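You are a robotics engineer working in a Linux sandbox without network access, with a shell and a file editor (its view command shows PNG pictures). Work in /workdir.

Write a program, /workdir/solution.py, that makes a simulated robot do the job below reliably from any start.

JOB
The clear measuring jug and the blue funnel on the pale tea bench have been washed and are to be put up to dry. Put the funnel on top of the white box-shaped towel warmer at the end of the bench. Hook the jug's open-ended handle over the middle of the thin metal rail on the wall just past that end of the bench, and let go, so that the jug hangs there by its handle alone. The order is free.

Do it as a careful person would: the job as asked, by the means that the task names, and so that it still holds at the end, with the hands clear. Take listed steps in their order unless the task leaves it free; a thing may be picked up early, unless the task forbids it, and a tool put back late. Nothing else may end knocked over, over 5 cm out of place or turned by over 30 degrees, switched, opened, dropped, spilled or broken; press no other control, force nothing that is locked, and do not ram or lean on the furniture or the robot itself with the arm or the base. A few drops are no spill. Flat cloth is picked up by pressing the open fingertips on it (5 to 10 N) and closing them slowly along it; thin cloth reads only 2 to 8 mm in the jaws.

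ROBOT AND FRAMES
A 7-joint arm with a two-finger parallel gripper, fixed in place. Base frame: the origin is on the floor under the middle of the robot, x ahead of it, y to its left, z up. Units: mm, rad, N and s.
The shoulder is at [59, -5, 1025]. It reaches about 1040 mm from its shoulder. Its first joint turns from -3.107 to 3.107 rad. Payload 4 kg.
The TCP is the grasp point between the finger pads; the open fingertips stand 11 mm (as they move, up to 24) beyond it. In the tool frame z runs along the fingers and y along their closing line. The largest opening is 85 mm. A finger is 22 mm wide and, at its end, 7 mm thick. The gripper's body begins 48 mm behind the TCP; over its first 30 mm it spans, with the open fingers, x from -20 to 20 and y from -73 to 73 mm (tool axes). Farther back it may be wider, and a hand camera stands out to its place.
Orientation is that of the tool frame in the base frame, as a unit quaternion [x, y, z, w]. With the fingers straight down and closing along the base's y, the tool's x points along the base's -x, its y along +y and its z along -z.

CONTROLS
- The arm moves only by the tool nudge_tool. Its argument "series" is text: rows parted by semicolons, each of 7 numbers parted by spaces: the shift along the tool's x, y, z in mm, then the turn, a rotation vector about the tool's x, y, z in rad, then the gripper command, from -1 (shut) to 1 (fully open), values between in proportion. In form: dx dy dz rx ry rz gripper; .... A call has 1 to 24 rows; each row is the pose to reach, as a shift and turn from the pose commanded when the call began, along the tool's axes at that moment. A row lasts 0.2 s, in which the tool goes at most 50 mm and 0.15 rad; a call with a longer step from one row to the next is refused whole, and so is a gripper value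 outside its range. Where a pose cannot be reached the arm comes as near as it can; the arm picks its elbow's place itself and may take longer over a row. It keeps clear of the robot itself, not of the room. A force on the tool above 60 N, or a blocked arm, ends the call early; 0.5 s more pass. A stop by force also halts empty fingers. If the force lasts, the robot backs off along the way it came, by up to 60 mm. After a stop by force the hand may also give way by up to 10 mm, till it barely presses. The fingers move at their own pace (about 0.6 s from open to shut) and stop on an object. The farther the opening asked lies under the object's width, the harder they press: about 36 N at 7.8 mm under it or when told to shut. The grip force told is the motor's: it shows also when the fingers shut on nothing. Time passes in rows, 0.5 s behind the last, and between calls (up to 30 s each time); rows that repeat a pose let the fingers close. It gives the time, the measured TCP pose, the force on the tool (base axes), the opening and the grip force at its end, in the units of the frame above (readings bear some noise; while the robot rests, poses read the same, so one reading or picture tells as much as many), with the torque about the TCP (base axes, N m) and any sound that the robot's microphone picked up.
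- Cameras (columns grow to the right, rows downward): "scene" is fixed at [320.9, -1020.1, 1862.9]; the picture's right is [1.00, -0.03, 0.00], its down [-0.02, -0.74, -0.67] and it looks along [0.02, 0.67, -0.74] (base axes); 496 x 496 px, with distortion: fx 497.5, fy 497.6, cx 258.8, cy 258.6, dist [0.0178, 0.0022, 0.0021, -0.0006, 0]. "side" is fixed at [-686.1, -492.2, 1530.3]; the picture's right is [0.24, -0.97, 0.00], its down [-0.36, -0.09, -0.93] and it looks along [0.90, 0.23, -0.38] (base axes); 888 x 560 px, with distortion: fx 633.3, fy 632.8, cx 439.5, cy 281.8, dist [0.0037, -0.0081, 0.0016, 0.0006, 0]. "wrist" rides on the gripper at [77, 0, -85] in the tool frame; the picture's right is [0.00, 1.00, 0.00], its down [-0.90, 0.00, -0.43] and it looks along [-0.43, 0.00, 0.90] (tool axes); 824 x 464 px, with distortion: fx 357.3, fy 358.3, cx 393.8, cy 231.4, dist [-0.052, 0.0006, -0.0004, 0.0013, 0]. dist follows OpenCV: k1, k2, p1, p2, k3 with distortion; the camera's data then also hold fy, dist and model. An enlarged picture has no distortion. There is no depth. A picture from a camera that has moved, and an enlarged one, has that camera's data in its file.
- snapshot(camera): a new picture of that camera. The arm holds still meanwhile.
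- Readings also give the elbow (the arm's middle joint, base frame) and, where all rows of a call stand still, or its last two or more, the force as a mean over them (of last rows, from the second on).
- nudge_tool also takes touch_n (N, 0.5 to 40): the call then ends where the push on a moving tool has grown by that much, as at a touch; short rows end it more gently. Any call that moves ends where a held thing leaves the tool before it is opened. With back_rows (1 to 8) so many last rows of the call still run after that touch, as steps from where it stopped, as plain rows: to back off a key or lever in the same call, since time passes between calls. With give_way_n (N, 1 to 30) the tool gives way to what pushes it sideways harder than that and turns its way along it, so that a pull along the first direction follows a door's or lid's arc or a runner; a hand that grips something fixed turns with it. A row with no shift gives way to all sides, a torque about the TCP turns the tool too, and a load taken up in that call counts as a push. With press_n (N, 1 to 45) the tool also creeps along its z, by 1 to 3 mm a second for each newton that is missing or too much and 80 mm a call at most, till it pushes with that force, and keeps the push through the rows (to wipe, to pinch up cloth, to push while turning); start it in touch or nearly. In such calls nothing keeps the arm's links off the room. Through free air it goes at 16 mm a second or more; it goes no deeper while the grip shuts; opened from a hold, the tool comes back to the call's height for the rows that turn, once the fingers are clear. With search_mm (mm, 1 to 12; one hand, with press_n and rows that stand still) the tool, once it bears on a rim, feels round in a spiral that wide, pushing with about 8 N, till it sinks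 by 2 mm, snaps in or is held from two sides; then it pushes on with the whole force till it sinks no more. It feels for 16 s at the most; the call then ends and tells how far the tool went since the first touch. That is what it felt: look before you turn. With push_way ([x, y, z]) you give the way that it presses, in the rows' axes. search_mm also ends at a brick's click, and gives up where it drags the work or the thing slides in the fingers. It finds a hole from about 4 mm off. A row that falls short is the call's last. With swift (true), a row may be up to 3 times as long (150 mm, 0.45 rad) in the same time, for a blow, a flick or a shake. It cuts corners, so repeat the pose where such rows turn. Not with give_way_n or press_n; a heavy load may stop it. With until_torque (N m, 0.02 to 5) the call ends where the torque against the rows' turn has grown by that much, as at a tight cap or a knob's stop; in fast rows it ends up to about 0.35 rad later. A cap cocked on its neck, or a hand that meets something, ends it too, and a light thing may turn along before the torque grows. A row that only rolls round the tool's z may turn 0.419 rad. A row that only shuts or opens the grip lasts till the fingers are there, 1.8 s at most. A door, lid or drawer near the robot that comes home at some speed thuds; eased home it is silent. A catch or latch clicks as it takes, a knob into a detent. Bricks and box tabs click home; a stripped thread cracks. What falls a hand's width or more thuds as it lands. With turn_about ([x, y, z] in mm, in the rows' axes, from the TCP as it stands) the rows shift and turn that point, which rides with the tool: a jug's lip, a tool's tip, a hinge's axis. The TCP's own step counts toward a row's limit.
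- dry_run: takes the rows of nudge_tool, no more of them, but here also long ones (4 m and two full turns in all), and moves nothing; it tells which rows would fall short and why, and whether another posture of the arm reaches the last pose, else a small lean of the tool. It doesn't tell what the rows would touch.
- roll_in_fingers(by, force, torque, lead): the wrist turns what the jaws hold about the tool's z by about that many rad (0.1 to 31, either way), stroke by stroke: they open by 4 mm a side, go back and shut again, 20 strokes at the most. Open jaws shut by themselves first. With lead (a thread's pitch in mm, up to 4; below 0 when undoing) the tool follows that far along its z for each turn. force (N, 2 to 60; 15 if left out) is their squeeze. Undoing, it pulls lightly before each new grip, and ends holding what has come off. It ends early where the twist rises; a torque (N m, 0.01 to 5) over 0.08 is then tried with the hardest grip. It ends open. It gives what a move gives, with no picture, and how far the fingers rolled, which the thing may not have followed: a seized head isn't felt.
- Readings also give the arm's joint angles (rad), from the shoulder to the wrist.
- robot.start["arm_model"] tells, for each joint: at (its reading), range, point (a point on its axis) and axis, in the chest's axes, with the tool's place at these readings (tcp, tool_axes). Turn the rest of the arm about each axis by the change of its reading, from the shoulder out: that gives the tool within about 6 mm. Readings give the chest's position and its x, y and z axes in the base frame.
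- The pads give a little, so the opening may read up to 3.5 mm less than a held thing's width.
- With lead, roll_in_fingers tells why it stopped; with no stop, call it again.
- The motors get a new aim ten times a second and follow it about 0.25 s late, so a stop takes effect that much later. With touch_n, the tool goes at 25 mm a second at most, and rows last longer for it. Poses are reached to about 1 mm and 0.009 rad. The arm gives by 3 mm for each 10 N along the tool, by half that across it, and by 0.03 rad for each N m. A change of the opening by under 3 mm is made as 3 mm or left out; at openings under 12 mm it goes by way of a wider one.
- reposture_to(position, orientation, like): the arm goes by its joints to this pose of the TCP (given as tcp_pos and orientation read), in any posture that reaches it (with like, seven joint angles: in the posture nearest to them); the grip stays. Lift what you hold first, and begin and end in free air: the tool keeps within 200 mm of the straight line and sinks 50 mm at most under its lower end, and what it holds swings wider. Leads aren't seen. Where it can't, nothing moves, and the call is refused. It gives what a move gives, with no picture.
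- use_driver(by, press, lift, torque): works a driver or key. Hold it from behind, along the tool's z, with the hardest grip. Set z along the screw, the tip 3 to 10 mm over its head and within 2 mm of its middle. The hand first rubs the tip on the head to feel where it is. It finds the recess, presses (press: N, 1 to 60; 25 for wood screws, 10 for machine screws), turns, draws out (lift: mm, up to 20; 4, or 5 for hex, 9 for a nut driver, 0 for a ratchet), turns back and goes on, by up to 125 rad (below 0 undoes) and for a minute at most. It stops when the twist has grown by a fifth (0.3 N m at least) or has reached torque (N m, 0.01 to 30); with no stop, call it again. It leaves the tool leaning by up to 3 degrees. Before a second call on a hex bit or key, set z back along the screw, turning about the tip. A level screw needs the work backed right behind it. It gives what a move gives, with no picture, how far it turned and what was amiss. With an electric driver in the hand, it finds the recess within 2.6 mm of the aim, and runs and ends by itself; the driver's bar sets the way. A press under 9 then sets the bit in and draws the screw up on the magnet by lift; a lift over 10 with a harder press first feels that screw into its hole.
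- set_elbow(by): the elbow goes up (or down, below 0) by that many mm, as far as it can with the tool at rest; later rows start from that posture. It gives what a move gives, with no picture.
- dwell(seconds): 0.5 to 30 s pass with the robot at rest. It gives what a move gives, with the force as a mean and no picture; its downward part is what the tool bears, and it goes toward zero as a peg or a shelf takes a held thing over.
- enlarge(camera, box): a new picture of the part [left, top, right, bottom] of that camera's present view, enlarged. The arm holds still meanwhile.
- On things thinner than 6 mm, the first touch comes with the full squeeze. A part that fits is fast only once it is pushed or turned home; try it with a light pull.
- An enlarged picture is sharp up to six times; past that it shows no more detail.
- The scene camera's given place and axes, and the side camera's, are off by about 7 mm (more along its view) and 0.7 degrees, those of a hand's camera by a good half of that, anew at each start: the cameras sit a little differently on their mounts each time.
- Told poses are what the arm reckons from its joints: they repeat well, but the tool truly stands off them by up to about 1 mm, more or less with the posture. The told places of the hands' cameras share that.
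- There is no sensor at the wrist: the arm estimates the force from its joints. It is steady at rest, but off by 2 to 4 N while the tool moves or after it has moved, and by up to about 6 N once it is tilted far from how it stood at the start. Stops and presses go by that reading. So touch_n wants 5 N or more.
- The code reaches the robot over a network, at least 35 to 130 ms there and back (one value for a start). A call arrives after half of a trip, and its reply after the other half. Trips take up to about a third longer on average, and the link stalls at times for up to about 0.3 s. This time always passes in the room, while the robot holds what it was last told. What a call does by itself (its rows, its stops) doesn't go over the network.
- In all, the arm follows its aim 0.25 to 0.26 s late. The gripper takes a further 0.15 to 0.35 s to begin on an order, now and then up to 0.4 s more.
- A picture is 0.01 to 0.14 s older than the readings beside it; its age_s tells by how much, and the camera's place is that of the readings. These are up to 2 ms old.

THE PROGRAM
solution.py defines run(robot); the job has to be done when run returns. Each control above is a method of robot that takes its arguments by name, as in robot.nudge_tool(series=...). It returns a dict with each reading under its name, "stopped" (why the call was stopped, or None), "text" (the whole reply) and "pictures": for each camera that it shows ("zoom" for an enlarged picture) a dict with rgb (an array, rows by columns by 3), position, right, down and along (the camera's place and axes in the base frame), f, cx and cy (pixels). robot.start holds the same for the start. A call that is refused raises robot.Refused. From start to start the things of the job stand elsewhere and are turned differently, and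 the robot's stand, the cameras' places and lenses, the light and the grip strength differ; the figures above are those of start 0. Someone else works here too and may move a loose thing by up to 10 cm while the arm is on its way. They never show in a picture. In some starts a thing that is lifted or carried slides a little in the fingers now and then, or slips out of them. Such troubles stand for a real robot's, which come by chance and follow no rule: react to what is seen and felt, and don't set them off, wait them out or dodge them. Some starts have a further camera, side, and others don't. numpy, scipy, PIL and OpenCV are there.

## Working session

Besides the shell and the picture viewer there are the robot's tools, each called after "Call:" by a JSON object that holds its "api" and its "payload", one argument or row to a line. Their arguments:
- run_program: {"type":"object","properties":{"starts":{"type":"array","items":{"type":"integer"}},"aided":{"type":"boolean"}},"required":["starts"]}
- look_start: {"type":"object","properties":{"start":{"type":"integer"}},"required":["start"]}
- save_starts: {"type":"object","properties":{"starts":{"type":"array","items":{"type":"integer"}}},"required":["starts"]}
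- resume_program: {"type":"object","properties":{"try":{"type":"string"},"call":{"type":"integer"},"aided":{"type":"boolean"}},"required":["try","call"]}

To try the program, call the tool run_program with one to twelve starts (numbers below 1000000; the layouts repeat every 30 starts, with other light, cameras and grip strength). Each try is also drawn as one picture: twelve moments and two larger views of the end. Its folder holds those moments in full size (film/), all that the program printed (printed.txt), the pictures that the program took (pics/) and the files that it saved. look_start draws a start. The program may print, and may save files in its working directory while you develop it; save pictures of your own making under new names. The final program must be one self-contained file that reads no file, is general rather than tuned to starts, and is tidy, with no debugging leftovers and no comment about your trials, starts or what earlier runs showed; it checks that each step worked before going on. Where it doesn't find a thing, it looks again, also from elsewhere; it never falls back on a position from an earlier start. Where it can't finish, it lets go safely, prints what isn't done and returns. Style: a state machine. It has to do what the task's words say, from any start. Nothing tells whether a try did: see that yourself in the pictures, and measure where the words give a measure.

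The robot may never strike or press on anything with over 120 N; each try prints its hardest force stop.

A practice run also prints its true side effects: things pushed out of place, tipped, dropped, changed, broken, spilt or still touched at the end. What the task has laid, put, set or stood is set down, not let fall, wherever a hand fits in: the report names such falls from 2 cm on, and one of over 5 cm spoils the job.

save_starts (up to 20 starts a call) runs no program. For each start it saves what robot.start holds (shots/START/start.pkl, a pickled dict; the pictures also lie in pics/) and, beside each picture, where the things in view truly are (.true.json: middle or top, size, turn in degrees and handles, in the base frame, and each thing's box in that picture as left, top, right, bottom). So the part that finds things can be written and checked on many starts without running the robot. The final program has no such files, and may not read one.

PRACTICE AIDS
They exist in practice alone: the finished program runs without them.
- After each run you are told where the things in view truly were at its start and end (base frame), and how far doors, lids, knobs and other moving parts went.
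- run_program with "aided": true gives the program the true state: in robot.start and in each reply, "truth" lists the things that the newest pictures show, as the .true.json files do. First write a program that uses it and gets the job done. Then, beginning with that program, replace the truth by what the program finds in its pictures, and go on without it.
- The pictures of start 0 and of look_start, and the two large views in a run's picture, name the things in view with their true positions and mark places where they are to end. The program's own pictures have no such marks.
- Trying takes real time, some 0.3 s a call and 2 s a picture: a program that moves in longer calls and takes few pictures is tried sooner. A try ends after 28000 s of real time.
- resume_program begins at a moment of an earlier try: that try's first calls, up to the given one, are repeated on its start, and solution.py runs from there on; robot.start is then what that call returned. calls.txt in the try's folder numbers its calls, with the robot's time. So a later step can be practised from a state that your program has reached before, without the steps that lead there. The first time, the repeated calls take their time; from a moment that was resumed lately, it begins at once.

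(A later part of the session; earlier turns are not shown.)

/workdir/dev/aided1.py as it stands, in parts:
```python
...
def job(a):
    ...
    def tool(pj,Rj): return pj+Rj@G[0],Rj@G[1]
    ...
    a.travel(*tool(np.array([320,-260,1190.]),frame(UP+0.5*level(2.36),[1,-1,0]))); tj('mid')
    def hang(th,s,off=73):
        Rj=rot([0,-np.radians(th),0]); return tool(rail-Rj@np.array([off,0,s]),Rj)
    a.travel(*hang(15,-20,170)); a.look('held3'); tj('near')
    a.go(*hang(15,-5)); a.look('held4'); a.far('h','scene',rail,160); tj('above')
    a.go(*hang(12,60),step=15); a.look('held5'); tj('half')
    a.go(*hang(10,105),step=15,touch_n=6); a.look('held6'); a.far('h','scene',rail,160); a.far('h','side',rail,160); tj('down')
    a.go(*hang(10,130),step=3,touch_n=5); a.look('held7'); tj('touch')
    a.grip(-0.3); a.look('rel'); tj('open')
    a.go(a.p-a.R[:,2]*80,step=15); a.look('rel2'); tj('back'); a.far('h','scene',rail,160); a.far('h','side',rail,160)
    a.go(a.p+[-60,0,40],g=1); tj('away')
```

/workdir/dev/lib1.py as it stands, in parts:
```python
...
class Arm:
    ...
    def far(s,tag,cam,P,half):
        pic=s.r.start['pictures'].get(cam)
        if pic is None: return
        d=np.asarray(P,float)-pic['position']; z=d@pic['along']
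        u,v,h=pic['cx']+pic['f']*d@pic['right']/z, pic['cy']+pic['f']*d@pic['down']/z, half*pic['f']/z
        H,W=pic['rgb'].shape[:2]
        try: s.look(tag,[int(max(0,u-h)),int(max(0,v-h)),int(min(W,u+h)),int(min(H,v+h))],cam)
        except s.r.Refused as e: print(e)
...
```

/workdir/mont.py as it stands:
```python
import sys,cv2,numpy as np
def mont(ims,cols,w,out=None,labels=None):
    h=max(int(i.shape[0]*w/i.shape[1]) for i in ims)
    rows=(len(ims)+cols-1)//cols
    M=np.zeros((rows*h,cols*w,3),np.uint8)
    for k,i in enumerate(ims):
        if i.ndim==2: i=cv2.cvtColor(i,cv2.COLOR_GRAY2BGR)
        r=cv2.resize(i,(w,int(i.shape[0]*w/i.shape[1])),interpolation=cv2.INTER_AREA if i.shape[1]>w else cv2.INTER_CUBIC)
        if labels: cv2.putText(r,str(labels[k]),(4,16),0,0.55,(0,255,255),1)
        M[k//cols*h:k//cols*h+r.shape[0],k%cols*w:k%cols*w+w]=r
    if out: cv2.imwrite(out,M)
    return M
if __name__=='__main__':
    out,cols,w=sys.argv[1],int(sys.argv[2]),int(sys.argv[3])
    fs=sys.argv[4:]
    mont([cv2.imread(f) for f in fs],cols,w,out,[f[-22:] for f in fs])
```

View /workdir/pics/m2.png

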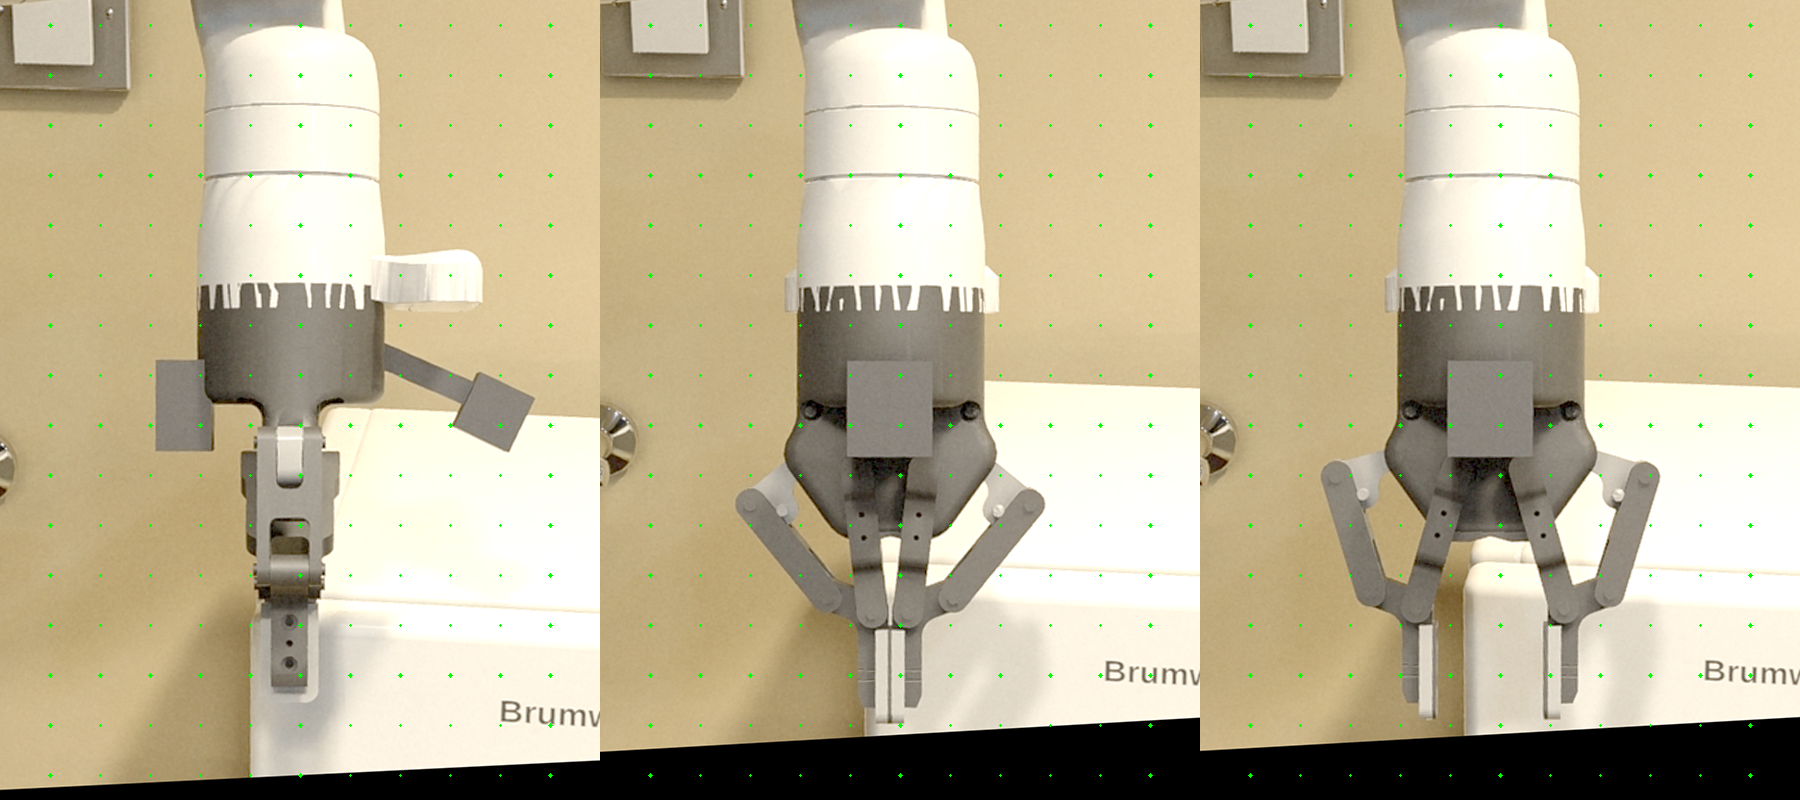

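View /workdir/pics/m1.png

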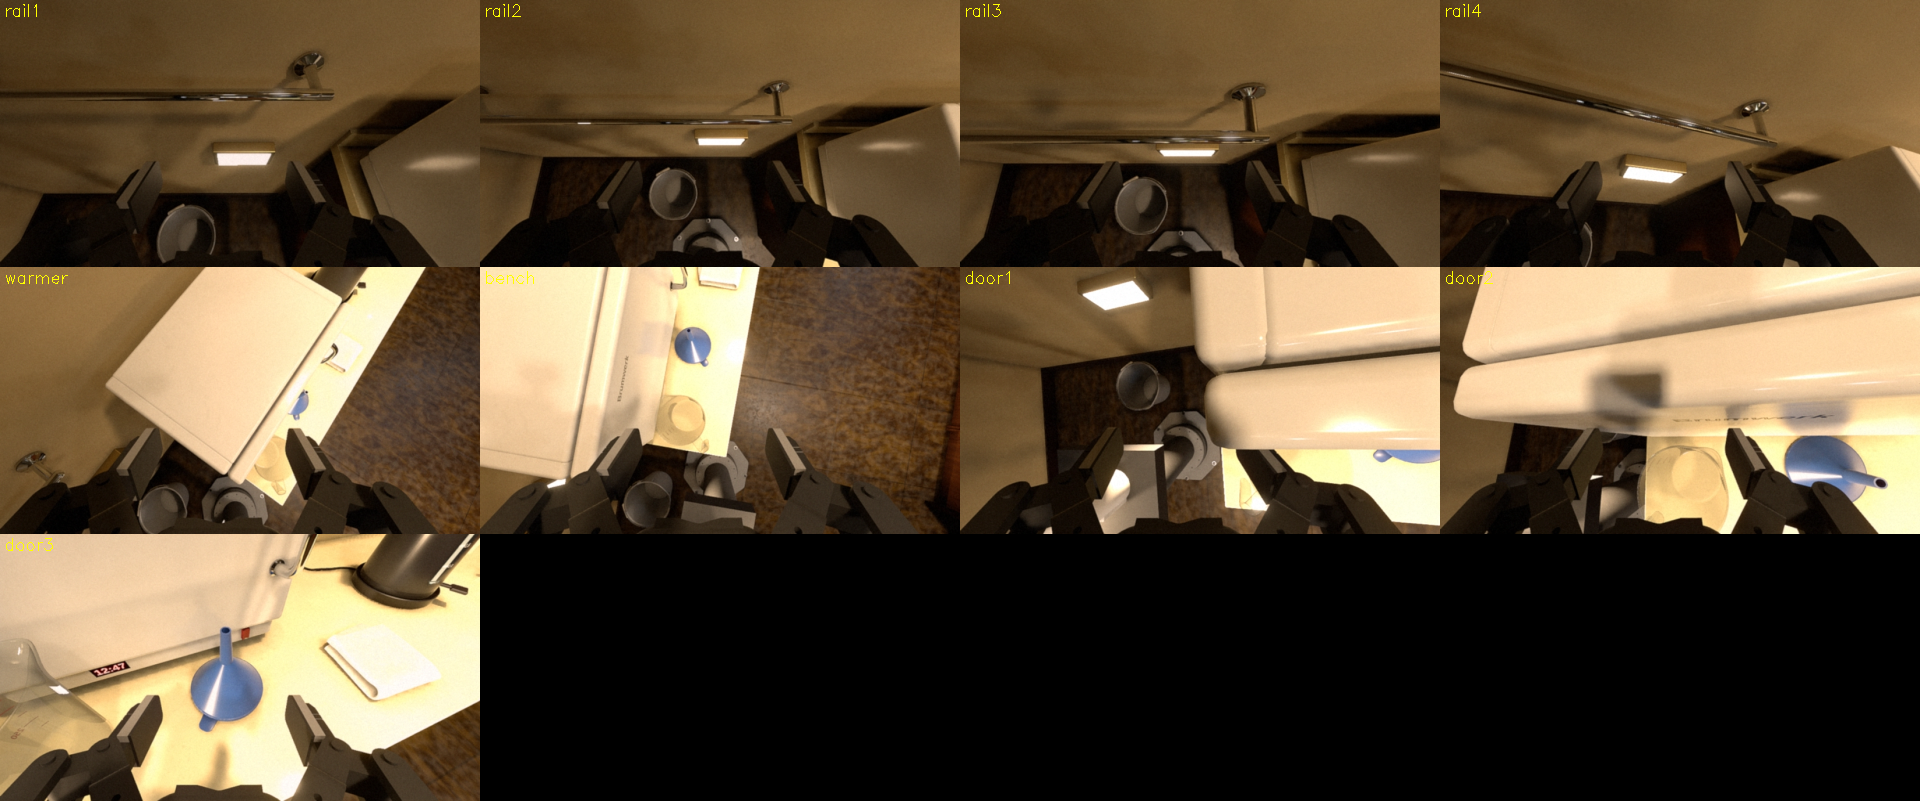

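```bash
cd /workdir && cat > dev/p0_base.py <<'E'
"""Hang the measuring jug on the wall rail and put the funnel on the towel warmer.

Everything is found in pictures of the wrist camera, by matching the outlines
of simple shape models to the pictures' edges. Lengths are in mm, angles in
rad, and a pose is a 4 x 4 matrix in the base frame.
"""
import itertools

import cv2
import numpy as np
from scipy.spatial.transform import Rotation

# ------------------------------------------------------------------ geometry

X, Y, Z = np.eye(3)
DEG = np.pi / 180


def unit(v):
    v = np.asarray(v, float)
    return v / (np.linalg.norm(v, axis=-1, keepdims=True) + 1e-12)


def wrap(angle):
    return (angle + np.pi) % (2 * np.pi) - np.pi


def level(angle):
    """The horizontal direction with that bearing."""
    return np.array([np.cos(angle), np.sin(angle), 0.0])


def bearing(v):
    return np.arctan2(v[1], v[0])


def shift(v):
    pose = np.eye(4)
    pose[:3, 3] = v
    return pose


def turn(rotvec, about=(0, 0, 0)):
    pose = np.eye(4)
    pose[:3, :3] = Rotation.from_rotvec(rotvec).as_matrix()
    pose[:3, 3] = about - pose[:3, :3] @ about
    return pose


def frame(origin, z, x):
    """The pose with this z axis whose x axis is nearest to x."""
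    z = unit(z)
    x = unit(x - z * (x @ z))
    pose = shift(origin)
    pose[:3, :3] = np.column_stack([x, np.cross(z, x), z])
    return pose


def inverse(pose):
    return np.linalg.inv(pose)


def place(pose):
    return pose[:3, 3]


def apply(pose, points):
    return np.asarray(points, float) @ pose[:3, :3].T + pose[:3, 3]


def rotvec(pose):
    return Rotation.from_matrix(pose[:3, :3]).as_rotvec()


def apart(a, b):
    """Distance and angle between two poses."""
    return np.linalg.norm(place(a) - place(b)), np.linalg.norm(rotvec(inverse(a) @ b))


def lean(pose):
    """The angle between the pose's z axis and the vertical."""
    return np.arccos(np.clip(pose[2, 2], -1, 1))


def corners(xs, ys, zs):
    return np.array(list(itertools.product(xs, ys, zs)), float)


E
cat > dev/p2_vision.py <<'E'
# -------------------------------------------------------------------- vision

EDGE_WAYS = 12      # edge directions told apart
UNSEEN = 0.12       # match counted for an outline point that a picture can't show


def edge_kernels():
    v, u = np.mgrid[-7:8, -7:8]
    for angle in np.arange(EDGE_WAYS) * np.pi / EDGE_WAYS:
        along = u * np.cos(angle) + v * np.sin(angle)
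        across = v * np.cos(angle) - u * np.sin(angle)
        kernel = across * np.exp(-across ** 2 / 2 - along ** 2 / 12.5)
        yield (2 * kernel / np.abs(kernel).sum()).astype(np.float32)


def camera_pose(shot):
    return frame(shot["position"], shot["along"], np.asarray(shot["right"]))


class Picture:
    """A distortion-free wrist picture, with the poses of the camera and the tool."""

    def __init__(self, shot, tool, mount, opening):
        self.rgb = np.asarray(shot["rgb"])
        self.focal, self.middle = shot["f"], np.array([shot["cx"], shot["cy"]])
        self.tool, self.opening = tool, opening
        self.edge_maps = {}
        self.set_mount(mount)

    def set_mount(self, mount):
        self.camera = self.tool @ mount
        hand = np.zeros(self.rgb.shape[:2], np.uint8)
        for part in finger_parts(self.opening):
            pixels = self.project(apply(self.tool, part)).astype(np.int32)
            cv2.fillConvexPoly(hand, cv2.convexHull(pixels), 1)
        self.hand = hand > 0

    def project(self, points):
        local = apply(inverse(self.camera), points)
        return self.middle + self.focal * local[..., :2] / np.maximum(local[..., 2:], 1.0)

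    def edges(self, slack):
        """For each direction, how clearly (0 to 1) an edge runs within slack pixels.

        Contrast counts relative to its neighbourhood, so that the faint outline
        of a clear thing weighs as much as a bold one and soft shadows drop out.
        """
        if not self.edge_maps:
            grey = self.rgb.astype(np.float32).mean(axis=2)
            slopes = np.array([np.abs(cv2.filter2D(grey, -1, k)) for k in edge_kernels()])
            around = cv2.GaussianBlur(slopes.max(axis=0), (0, 0), 4) + 0.15
            clear = np.clip((slopes / around - 1) / 1.2, 0, 1)
            self.edge_maps[0] = (255 * clear).astype(np.uint8)
        if slack not in self.edge_maps:
            spread = [cv2.GaussianBlur(m.astype(np.float32), (0, 0), slack) * np.hypot(1, slack)
                      for m in self.edge_maps[0]]
            self.edge_maps[slack] = np.minimum(spread, 255).astype(np.uint8)
        return self.edge_maps[slack]

    def match(self, shape, poses, slack):
        """How well the shape's outline meets edges, for each of some neighbouring poses."""
        eye = apply(inverse(poses[0]), place(self.camera))
        points, tangents, weights = np.split(shape(eye).T.astype(np.float32), [3, 6])
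        seen_from = (inverse(self.camera) @ poses).astype(np.float32)
        x, y, z = (seen_from[:, :3, :3] @ points + seen_from[:, :3, 3:]).swapaxes(0, 1)
        dx, dy, dz = (seen_from[:, :3, :3] @ tangents).swapaxes(0, 1)
        depth = np.maximum(z, 1)
        way = np.rint(np.arctan2(dy * z - y * dz, dx * z - x * dz) * (EDGE_WAYS / np.pi))
        u = np.rint(float(self.middle[0]) + self.focal * x / depth).astype(int)
        v = np.rint(float(self.middle[1]) + self.focal * y / depth).astype(int)
        rows, columns = self.hand.shape
        seen = (z > 20) & (u >= 0) & (u < columns) & (v >= 0) & (v < rows)
        u, v = u * seen, v * seen
        if shape is not finger_shape:
            seen &= ~self.hand[v, u]
        found = self.edges(slack)[way.astype(int) % EDGE_WAYS, v, u] / 255
        return np.where(seen, found, UNSEEN) @ weights[0] / weights.clip(0).sum()


def match(shape, pictures, poses, slack):
    poses = np.reshape(poses, (-1, 4, 4))
    return np.mean([picture.match(shape, poses, slack) for picture in pictures], axis=0)


def refine(shape, pictures, pose, spread, slacks=(4, 2, 1), about=np.eye(4)):
    """Climb from a pose to the best match nearby; gives that pose and its match.

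    spread holds the expected errors, three shifts and three turns, in the frame
    `about` (relative to the shape). A zero holds that freedom fixed.
    """
    random = np.random.default_rng(0)
    best, scatter = np.zeros(6), np.eye(6)
    for slack in np.repeat(slacks, 6):
        tries = best + random.standard_normal((160, 6)) @ np.linalg.cholesky(scatter).T
        tries[0] = best
        moves = np.tile(np.eye(4), (len(tries), 1, 1))
        moves[:, :3, 3] = (tries * spread)[:, :3]
        moves[:, :3, :3] = Rotation.from_rotvec((tries * spread)[:, 3:]).as_matrix()
        poses = pose @ about @ moves @ inverse(about)
        scores = match(shape, pictures, poses, slack)
        top = np.argsort(0.001 * (tries ** 2).sum(axis=1) - scores)[:20]
        steps = tries[top] - best
        scatter = 0.4 * scatter + 0.6 * steps.T @ steps / len(top) + 1e-4 * np.eye(6)
        best = tries[top[:8]].mean(axis=0)
    return poses[top[0]], scores[top[0]]


E
cat > dev/p1_shapes.py <<'E'
# -------------------------------------------------------------------- shapes
# A shape takes the eye's place in the thing's own frame and gives the outline
# seen from there, as rows of a point, its tangent and its weight.

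def curve(points, weight=1.0):
    points = np.asarray(points, float)
    return np.c_[points, unit(np.gradient(points, axis=0)), np.full(len(points), weight)]


def line(start, end, count, weight=1.0):
    return curve(np.linspace(start, end, count), weight)


class Surface:
    """A tube-like skin given as a stack of closed rings."""

    def __init__(self, rings):
        self.points = np.asarray(rings, float)
        self.next = np.roll(self.points, -1, axis=1)
        around = self.next - np.roll(self.points, 1, axis=1)
        self.normals = unit(np.cross(around, np.gradient(self.points, axis=0)))

    def silhouette(self, eye, weight=1.0):
        facing = ((self.points - eye) * self.normals).sum(axis=2)
        after = np.roll(facing, -1, axis=1)
        turning = facing * after < 0
        share = (facing[turning] / (facing - after)[turning])[:, None]
        points = self.points[turning] * (1 - share) + self.next[turning] * share
        normals = self.normals[turning] * (1 - share) + np.roll(self.normals, -1, 1)[turning] * share
        return np.c_[points, unit(np.cross(normals, points - eye)), np.full(len(points), weight)]


FP=dict(yi=42.6,ys=44.7,yo=49.3,tip=11.,rear=-26.5,px=15.,pz=-48.,py=17.5,xw=11.,xi=10.5)
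def finger_shape(eye):
    """The open fingers' pads and the palm, in the tool frame."""
    p=FP
    parts = []
    for s in (-1, 1):
        parts += [line((p['xw'], s*p['ys'], p['tip']-5), (p['xw'], s*p['ys'], p['rear']+1), 14),
                  line((p['xw'], s*p['yo'], p['tip']-5), (p['xw'], s*p['yo'], p['rear']+1), 14),
                  line((-p['xi'], s*p['yi'], p['tip']-6), (-p['xi'], s*p['yi'], p['rear']+1), 20),
                  line((-6, s*p['yi'], p['tip']), (6, s*p['yi'], p['tip']), 8),
                  line((p['xw']-.8, s*43.5, p['tip']-1.5), (p['xw']-.8, s*48.5, p['tip']-1.5), 8),
                  line((p['xw'], s*45.3, p['rear']), (p['xw'], s*48.7, p['rear']), 6),
                  line((p['px'], s*10, p['pz']), (p['px'], s*17, p['pz']), 8)]
    return np.vstack(parts)


def finger_parts(opening):
    """Convex parts of the hand that stand in the camera's view, in the tool frame."""
    inner, tip = opening / 2, 24 - 13 * (opening / 85) ** 2
    for side in (-1, 1):
        root = corners((-14, 14), (side * (inner + 1), side * (inner + 30)), [tip - 42])
        yield corners((-12, 12), (side * (inner - 1), side * (inner + 13)), (tip + 1, tip - 42))
        yield np.vstack([root, corners((-20, 20), (side * 7, side * 70), [-75])])
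    yield corners((-20, 20), (-25, 25), (-50, -75))


E
cat > dev/tools.py <<'E'
import pickle,cv2,numpy as np,glob,sys,time
sys.path.insert(0,'/workdir')
from mont import mont
for f in sorted(glob.glob('/workdir/dev/p[0-9]_*.py')): exec(compile(open(f).read(),f,'exec'),globals())
np.set_printoptions(suppress=True,precision=2,linewidth=160)
MOUNT0=frame([76.7,0,-85],[-0.43,0,0.903],Y)
def load(run):
    L=pickle.load(open(glob.glob(f'/workdir/runs/{run}*/log.pkl')[0],'rb'))
    for l in L:
        l['P']=Picture(l['pic'],camera_pose(l['pic'])@inverse(MOUNT0),MOUNT0,l['width'])
        if l['cam']!='wrist': l['P'].hand[:]=False
    return L
def draw(P,items,S=2,crop=None,gamma=0.7,mask=False):
    a=np.clip((P.rgb[:,:,::-1]/255.)**gamma*255,0,255).astype(np.uint8)
    if mask: a[P.hand,2]=np.minimum(a[P.hand,2].astype(int)+60,255)
    a=cv2.resize(a,None,fx=S,fy=S,interpolation=cv2.INTER_CUBIC); allp=[]
    for k,(shape,pose) in enumerate(items):
        o=shape(apply(inverse(pose),place(P.camera))); uv=(P.project(apply(pose,o[:,:3]))+.5)*S-.5; allp.append(uv)
        for q,w in zip(uv,o[:,6]):
            if abs(q).max()<1e4: cv2.circle(a,tuple(np.rint(q).astype(int)),1,[(0,200,0),(255,0,255),(255,0,0)][k%3] if w>0 else (0,0,255),-1)
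    if crop=='auto':
        c=np.vstack(allp); lo=c.min(0)-20; hi=c.max(0)+20; m=(lo+hi)/2; h=(hi-lo).max()/2
        a=a[max(0,int(m[1]-h)):max(10,int(m[1]+h)),max(0,int(m[0]-h)):max(10,int(m[0]+h))]
    elif crop: a=a[crop[1]*S:crop[3]*S,crop[0]*S:crop[2]*S]
    return a
def calib(L,sp=(4,4,4,.005,.005,.005)):
    Ps=[]
    for l in L:
        if l['cam']=='wrist' and l['width']>84 and len(Ps)<4:
            P=Picture(l['pic'],np.eye(4),MOUNT0,85); P.edge_maps=l['P'].edge_maps; Ps.append(P)
    g=np.arange(-12,12.1,1.5); G=np.array([shift(v) for v in corners(g,g,g)])
    s=match(finger_shape,Ps,G,2)
    T,sc=refine(finger_shape,Ps,G[s.argmax()],np.array(sp)*[.5,.5,.5,1,1,1],(2,1,1))
    m=inverse(T)@MOUNT0
    for l in L:
        if l['cam']=='wrist': l['P'].set_mount(m)
    return m,sc,T,Ps
E
cat > dev/t1.py <<'E'
from tools import *
o=[]
for r in('005','006','007'):
    L=load(r); t=time.time(); m,sc,T,Ps=calib(L); print(place(m)-place(MOUNT0),rotvec(inverse(T))/DEG,sc,time.time()-t)
    o.append(draw(Ps[0],[(finger_shape,T)],3,(130,260,700,460)))
o.append(draw(load('006')[7]['P'],[],2,mask=True)[400:]); o.append(draw(L[0]['P'],[],2,mask=True)[400:])
mont(o,1,1400,'/workdir/pics/m1.png')
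E
cd dev && python3 t1.py
```

```text
[ 0.45  3.91 -5.58] [-0.22  0.39 -0.1 ] 0.6963863750628456 1.7979793548583984
[ 3.27 -4.96 -2.72] [-0.48  0.04  0.09] 0.6811525892408246 1.7637939453125
[ 0.8   4.22 -4.93] [-0.27  0.06  0.09] 0.6057440925087985 1.7370026111602783
```

View /workdir/pics/m1.png

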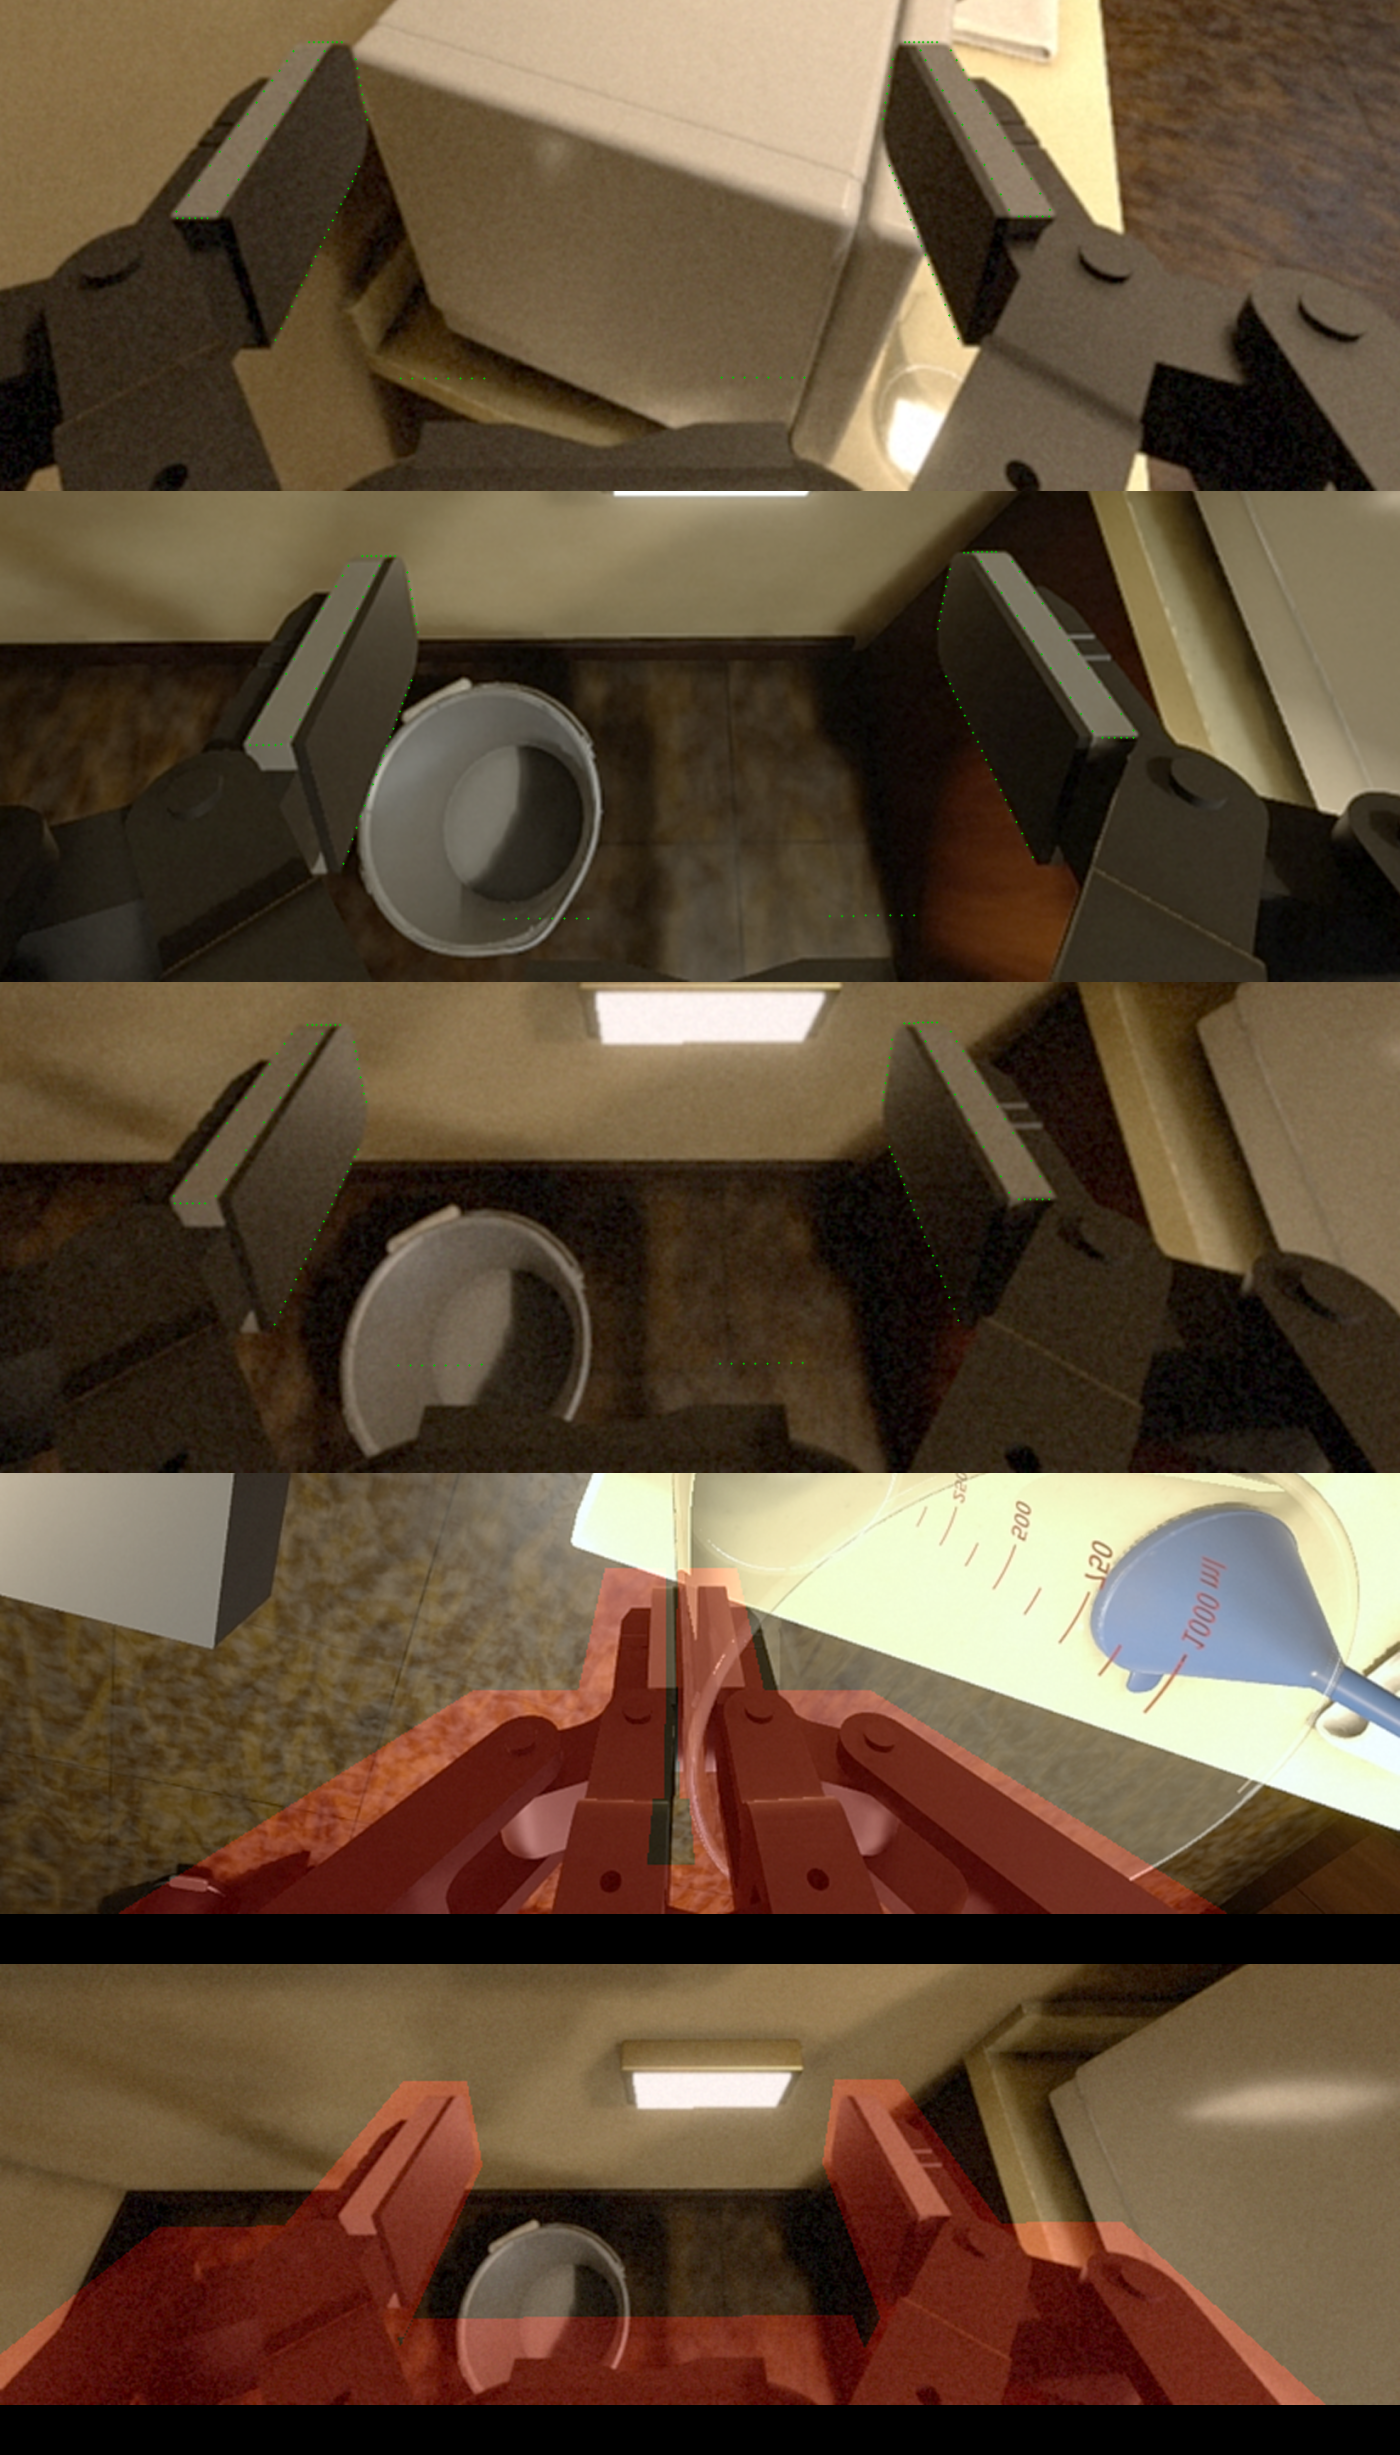

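```bash
cd /workdir && python3 - <<'E'
s=open('dev/p1_shapes.py').read()
s=s.replace("""(p['xw'], s*48.7, p['rear']), 6),
                  line((p['px'], s*10, p['pz']), (p['px'], s*17, p['pz']), 8)]""","(p['xw'], s*48.7, p['rear']), 6)]").replace("yield corners((-20, 20), (-25, 25), (-50, -75))","yield corners((-15, 15), (-25, 25), (-50, -75))")
s+='''
JP=dict(h=145.,r0=50.,r1=60.,sp=14.,sw=0.35,sh=35.,hx=93.,hz=131.,hb=25.,hr=14.,hw=10.,ht=5.5)
def make_jug():
    global JUG_BODY,JUG_HANDLE,JUG_RIMS
    p=JP
    a=np.linspace(0,2*np.pi,48,endpoint=False); z=np.linspace(1,p['h'],14)[:,None]
    r=p['r0']+(p['r1']-p['r0'])*z/p['h']+p['sp']*np.exp(-((a-np.pi)/p['sw'])**2)*np.clip(1-(p['h']-z)/p['sh'],0,1)**2
    JUG_BODY=Surface(np.stack([r*np.cos(a),r*np.sin(a),z+0*r],axis=2))
    t=np.linspace(0,np.pi/2,5)
    path=np.vstack([np.linspace((61,p['hz']),(p['hx']-p['hr'],p['hz']),4)[:-1],np.c_[p['hx']-p['hr']+p['hr']*np.sin(t),p['hz']-p['hr']+p['hr']*np.cos(t)],np.linspace((p['hx'],p['hz']-p['hr']),(p['hx'],p['hb']),10)[1:]])
    c=curve(np.c_[path[:,0],0*path[:,0],path[:,1]]); b=np.linspace(0,2*np.pi,16,endpoint=False)[:,None]
    JUG_HANDLE=Surface(c[:,None,:3]+p['hw']*np.cos(b)*Y+p['ht']*np.sin(b)*np.cross(c[:,3:6],Y)[:,None])
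    JUG_RIMS=np.vstack([curve(JUG_BODY.points[-1]),curve(JUG_BODY.points[0,::2])])
make_jug()
def jug_shape(eye):
    return np.vstack([JUG_RIMS,JUG_BODY.silhouette(eye),JUG_HANDLE.silhouette(eye)])
UP_=dict(r=57.,zr=9.,zn=82.,rn=7.5,rt=5.)
def make_funnel():
    global FUNNEL
    p=UP_
    z=np.linspace(2,125,22)[:,None]; r=np.interp(z,[0,p['zr'],p['zn'],125],[p['r'],p['r'],p['rn'],p['rt']]); a=np.linspace(0,2*np.pi,32,endpoint=False)
    FUNNEL=Surface(np.stack([r*np.cos(a),r*np.sin(a),z+0*a],axis=2))
make_funnel()
def funnel_shape(eye):
    return np.vstack([FUNNEL.silhouette(eye),curve(FUNNEL.points[0]),curve(FUNNEL.points[-1,::3])])
WP=dict(xb=137.,xg=-130.,xf=-158.,y=210.,zb=-290.,zt=-2.)
def warmer_shape(eye):
    p=WP; y=p['y']; z=p['zt']
    o=[line((x,-y+10,z),(x,y-10,z),25) for x in (p['xb'],p['xg'],p['xf'])]+[line((p['xf']+10,s*y,z),(p['xb']-10,s*y,z),25) for s in(-1,1)]
    if eye[0]<p['xf']: o+=[line((p['xf'],-y,p['zb']),(p['xf'],y,p['zb']),25)]+[line((p['xf'],s*y,-10),(p['xf'],s*y,p['zb']),15) for s in(-1,1)]
    return np.vstack(o)
RP=dict(wall=60.,by=230.,br=22.,r=6.)
def rail_shape(eye):
    p=RP; n=unit(np.cross(Y,eye)); a=np.linspace(0,2*np.pi,16,endpoint=False)
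    return np.vstack([line(n*s*p['r']-250*Y,n*s*p['r']+250*Y,50) for s in(-1,1)]+[curve(np.c_[p['wall']+0*a,s*p['by']+p['br']*np.cos(a),p['br']*np.sin(a)]) for s in(-1,1)])

'''
open('dev/p1_shapes.py','w').write(s)
E
cat >> dev/tools.py <<'E'
def tjug(l,off=12.5):
    j=l['truth']['measuring jug']; u=level(j['yaw']*DEG); c=np.array(j['centre']); h=np.array(j['handles'][0])
    th=np.arcsin((h-c)[2]/np.linalg.norm(h-c))-np.arctan2(7.5,80.3) if j['tilt']>1 else 0
    R=frame([0,0,0],Z,u)@turn(-th*Y)
    return shift(c+[0,0,.5*(th==0)])@R@shift([-off,0,-72.5])
def tfun(l):
    j=l['truth']['funnel']; return shift(np.array(j['centre'])-10*level(j['yaw']*DEG)-62*Z)
def twarm(l): return shift(l['truth']['towel warmer top']['top'])
def trail(l): return shift(l['truth']['cloth rail bar']['top']-6*Z)
E
cat > dev/t1.py <<'E'
from tools import *
o=[]
for r,tags in(('005','warmer bench top pre'),('007','rail1 rail3 warmer door3')):
    L=load(r); m,sc,T,Ps=calib(L)
    for l in L:
        if l['tag'] in tags.split(): o.append(draw(l['P'],[(jug_shape,tjug(l)),(warmer_shape,twarm(l)),(funnel_shape,tfun(l)),(rail_shape,trail(l))],1))
mont(o,2,824,'/workdir/pics/m1.png')
E
cd dev && python3 t1.py
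```

```text
(no output)
```

View /workdir/pics/m1.png

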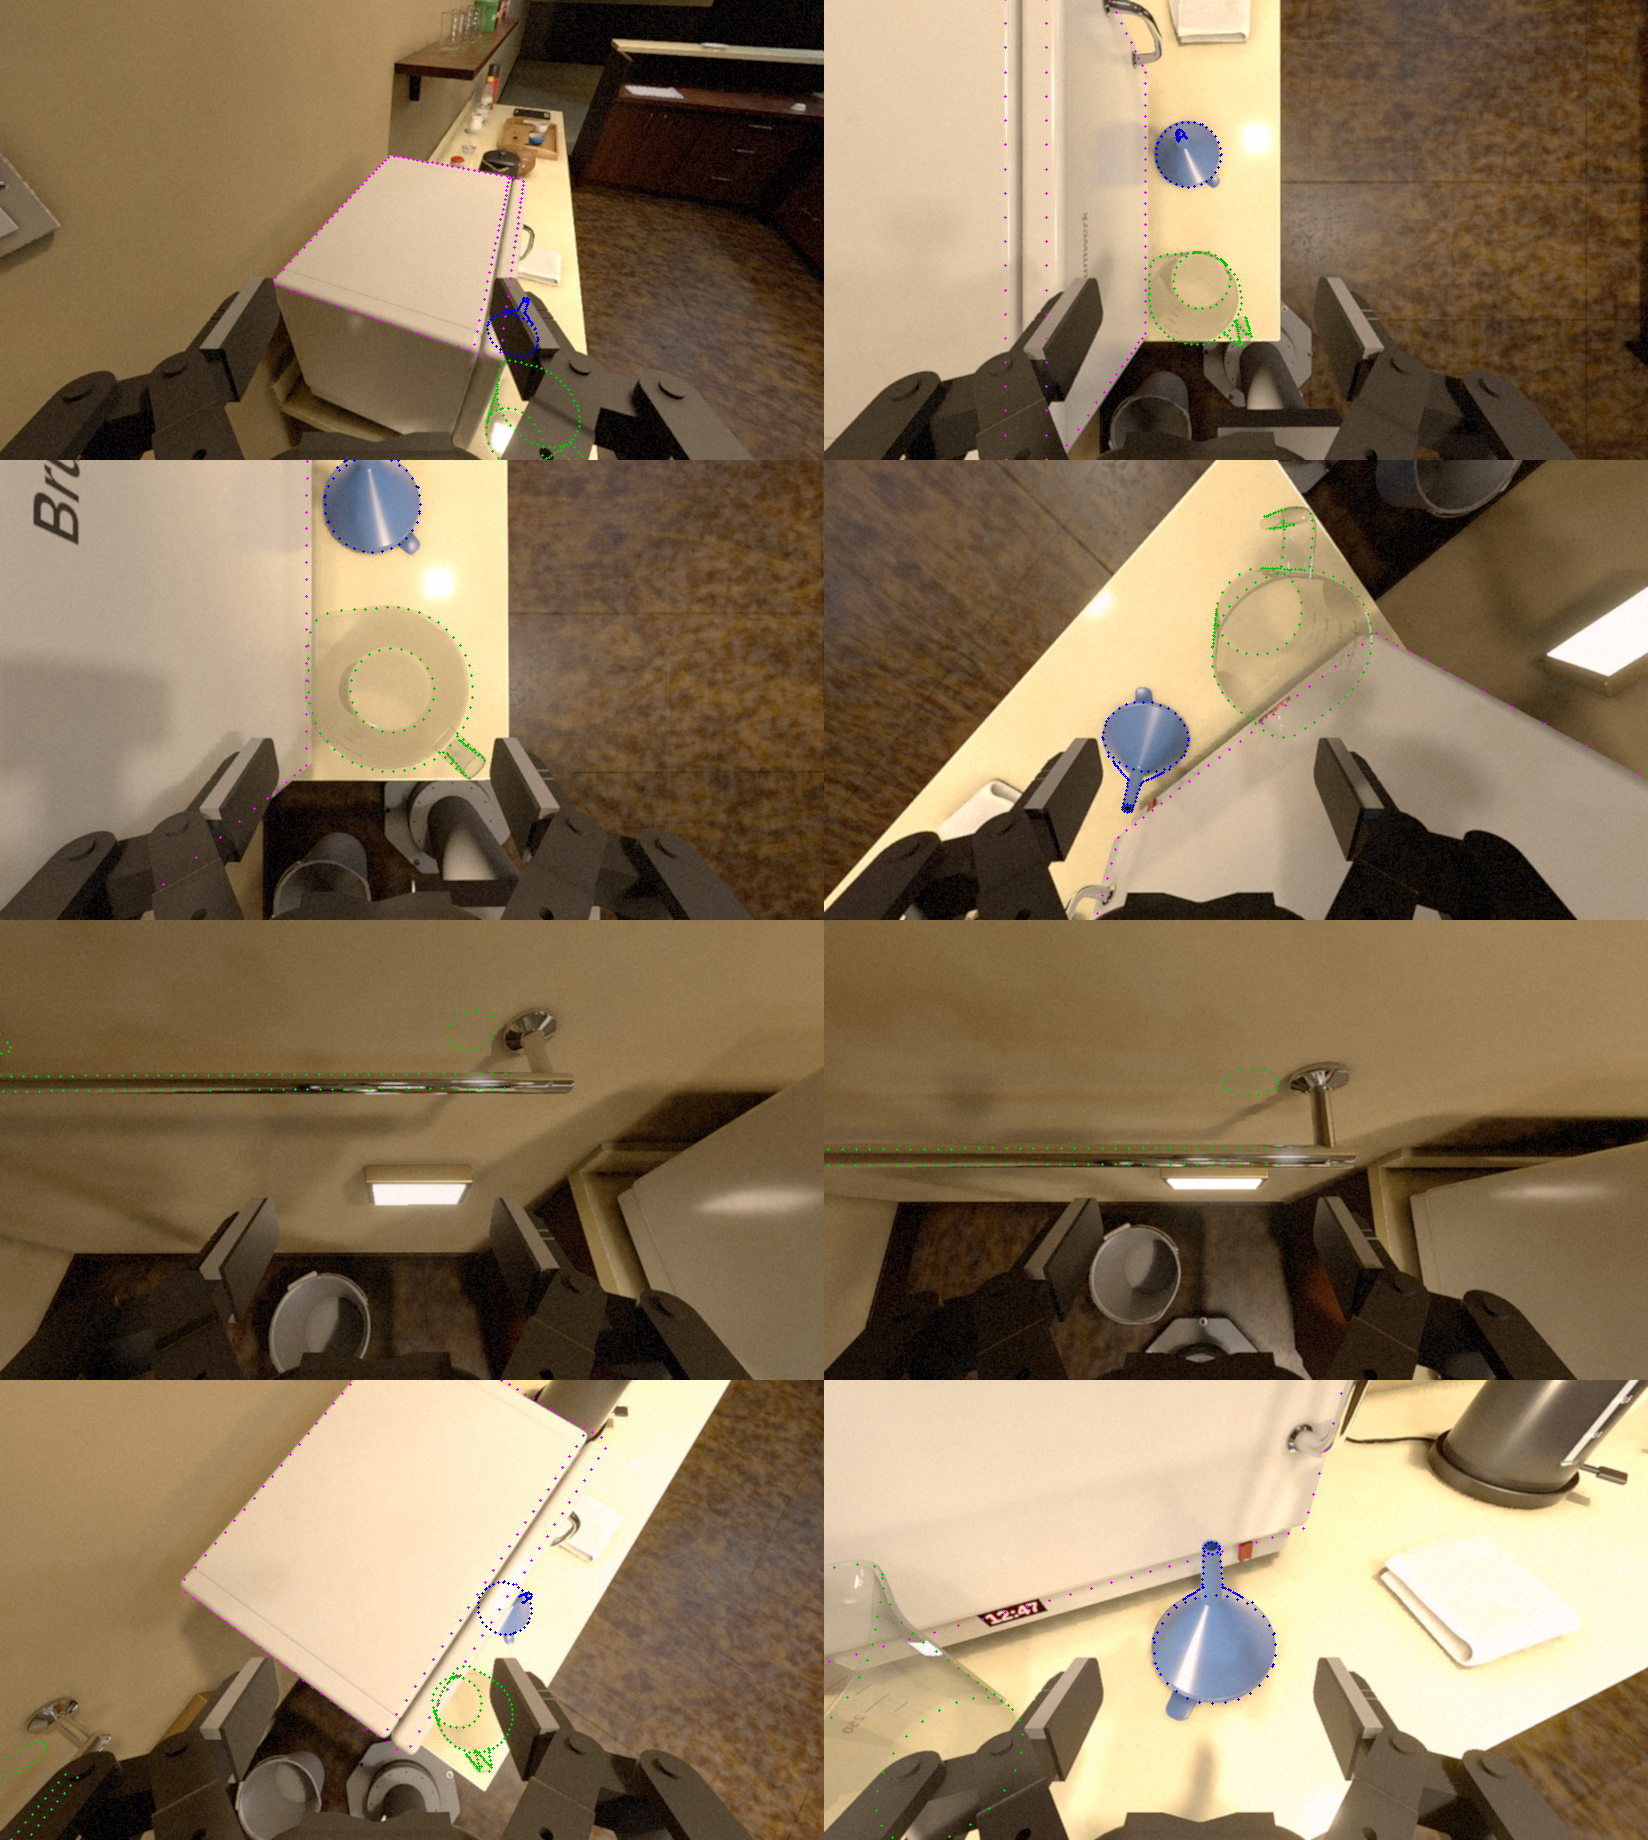

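```bash
cd /workdir && (echo "import builtins
_f=open('dbg.txt','w')
def print(*a): builtins.print(*a,file=_f,flush=True)"; cat dev/lib1.py; sed -e "s/a.far('h','[a-z]*',rail,160)/None/g" -e "s/a.look('held[57]')/None/; s/a.look('rel')/None/" dev/aided1.py; echo "    a.travel(*view_pose(rail+[-150,0,230],rail+[-30,0,-50],[1,0,0])); a.look('hung'); tj('end')") > solution.py
```

```text
(no output)
```

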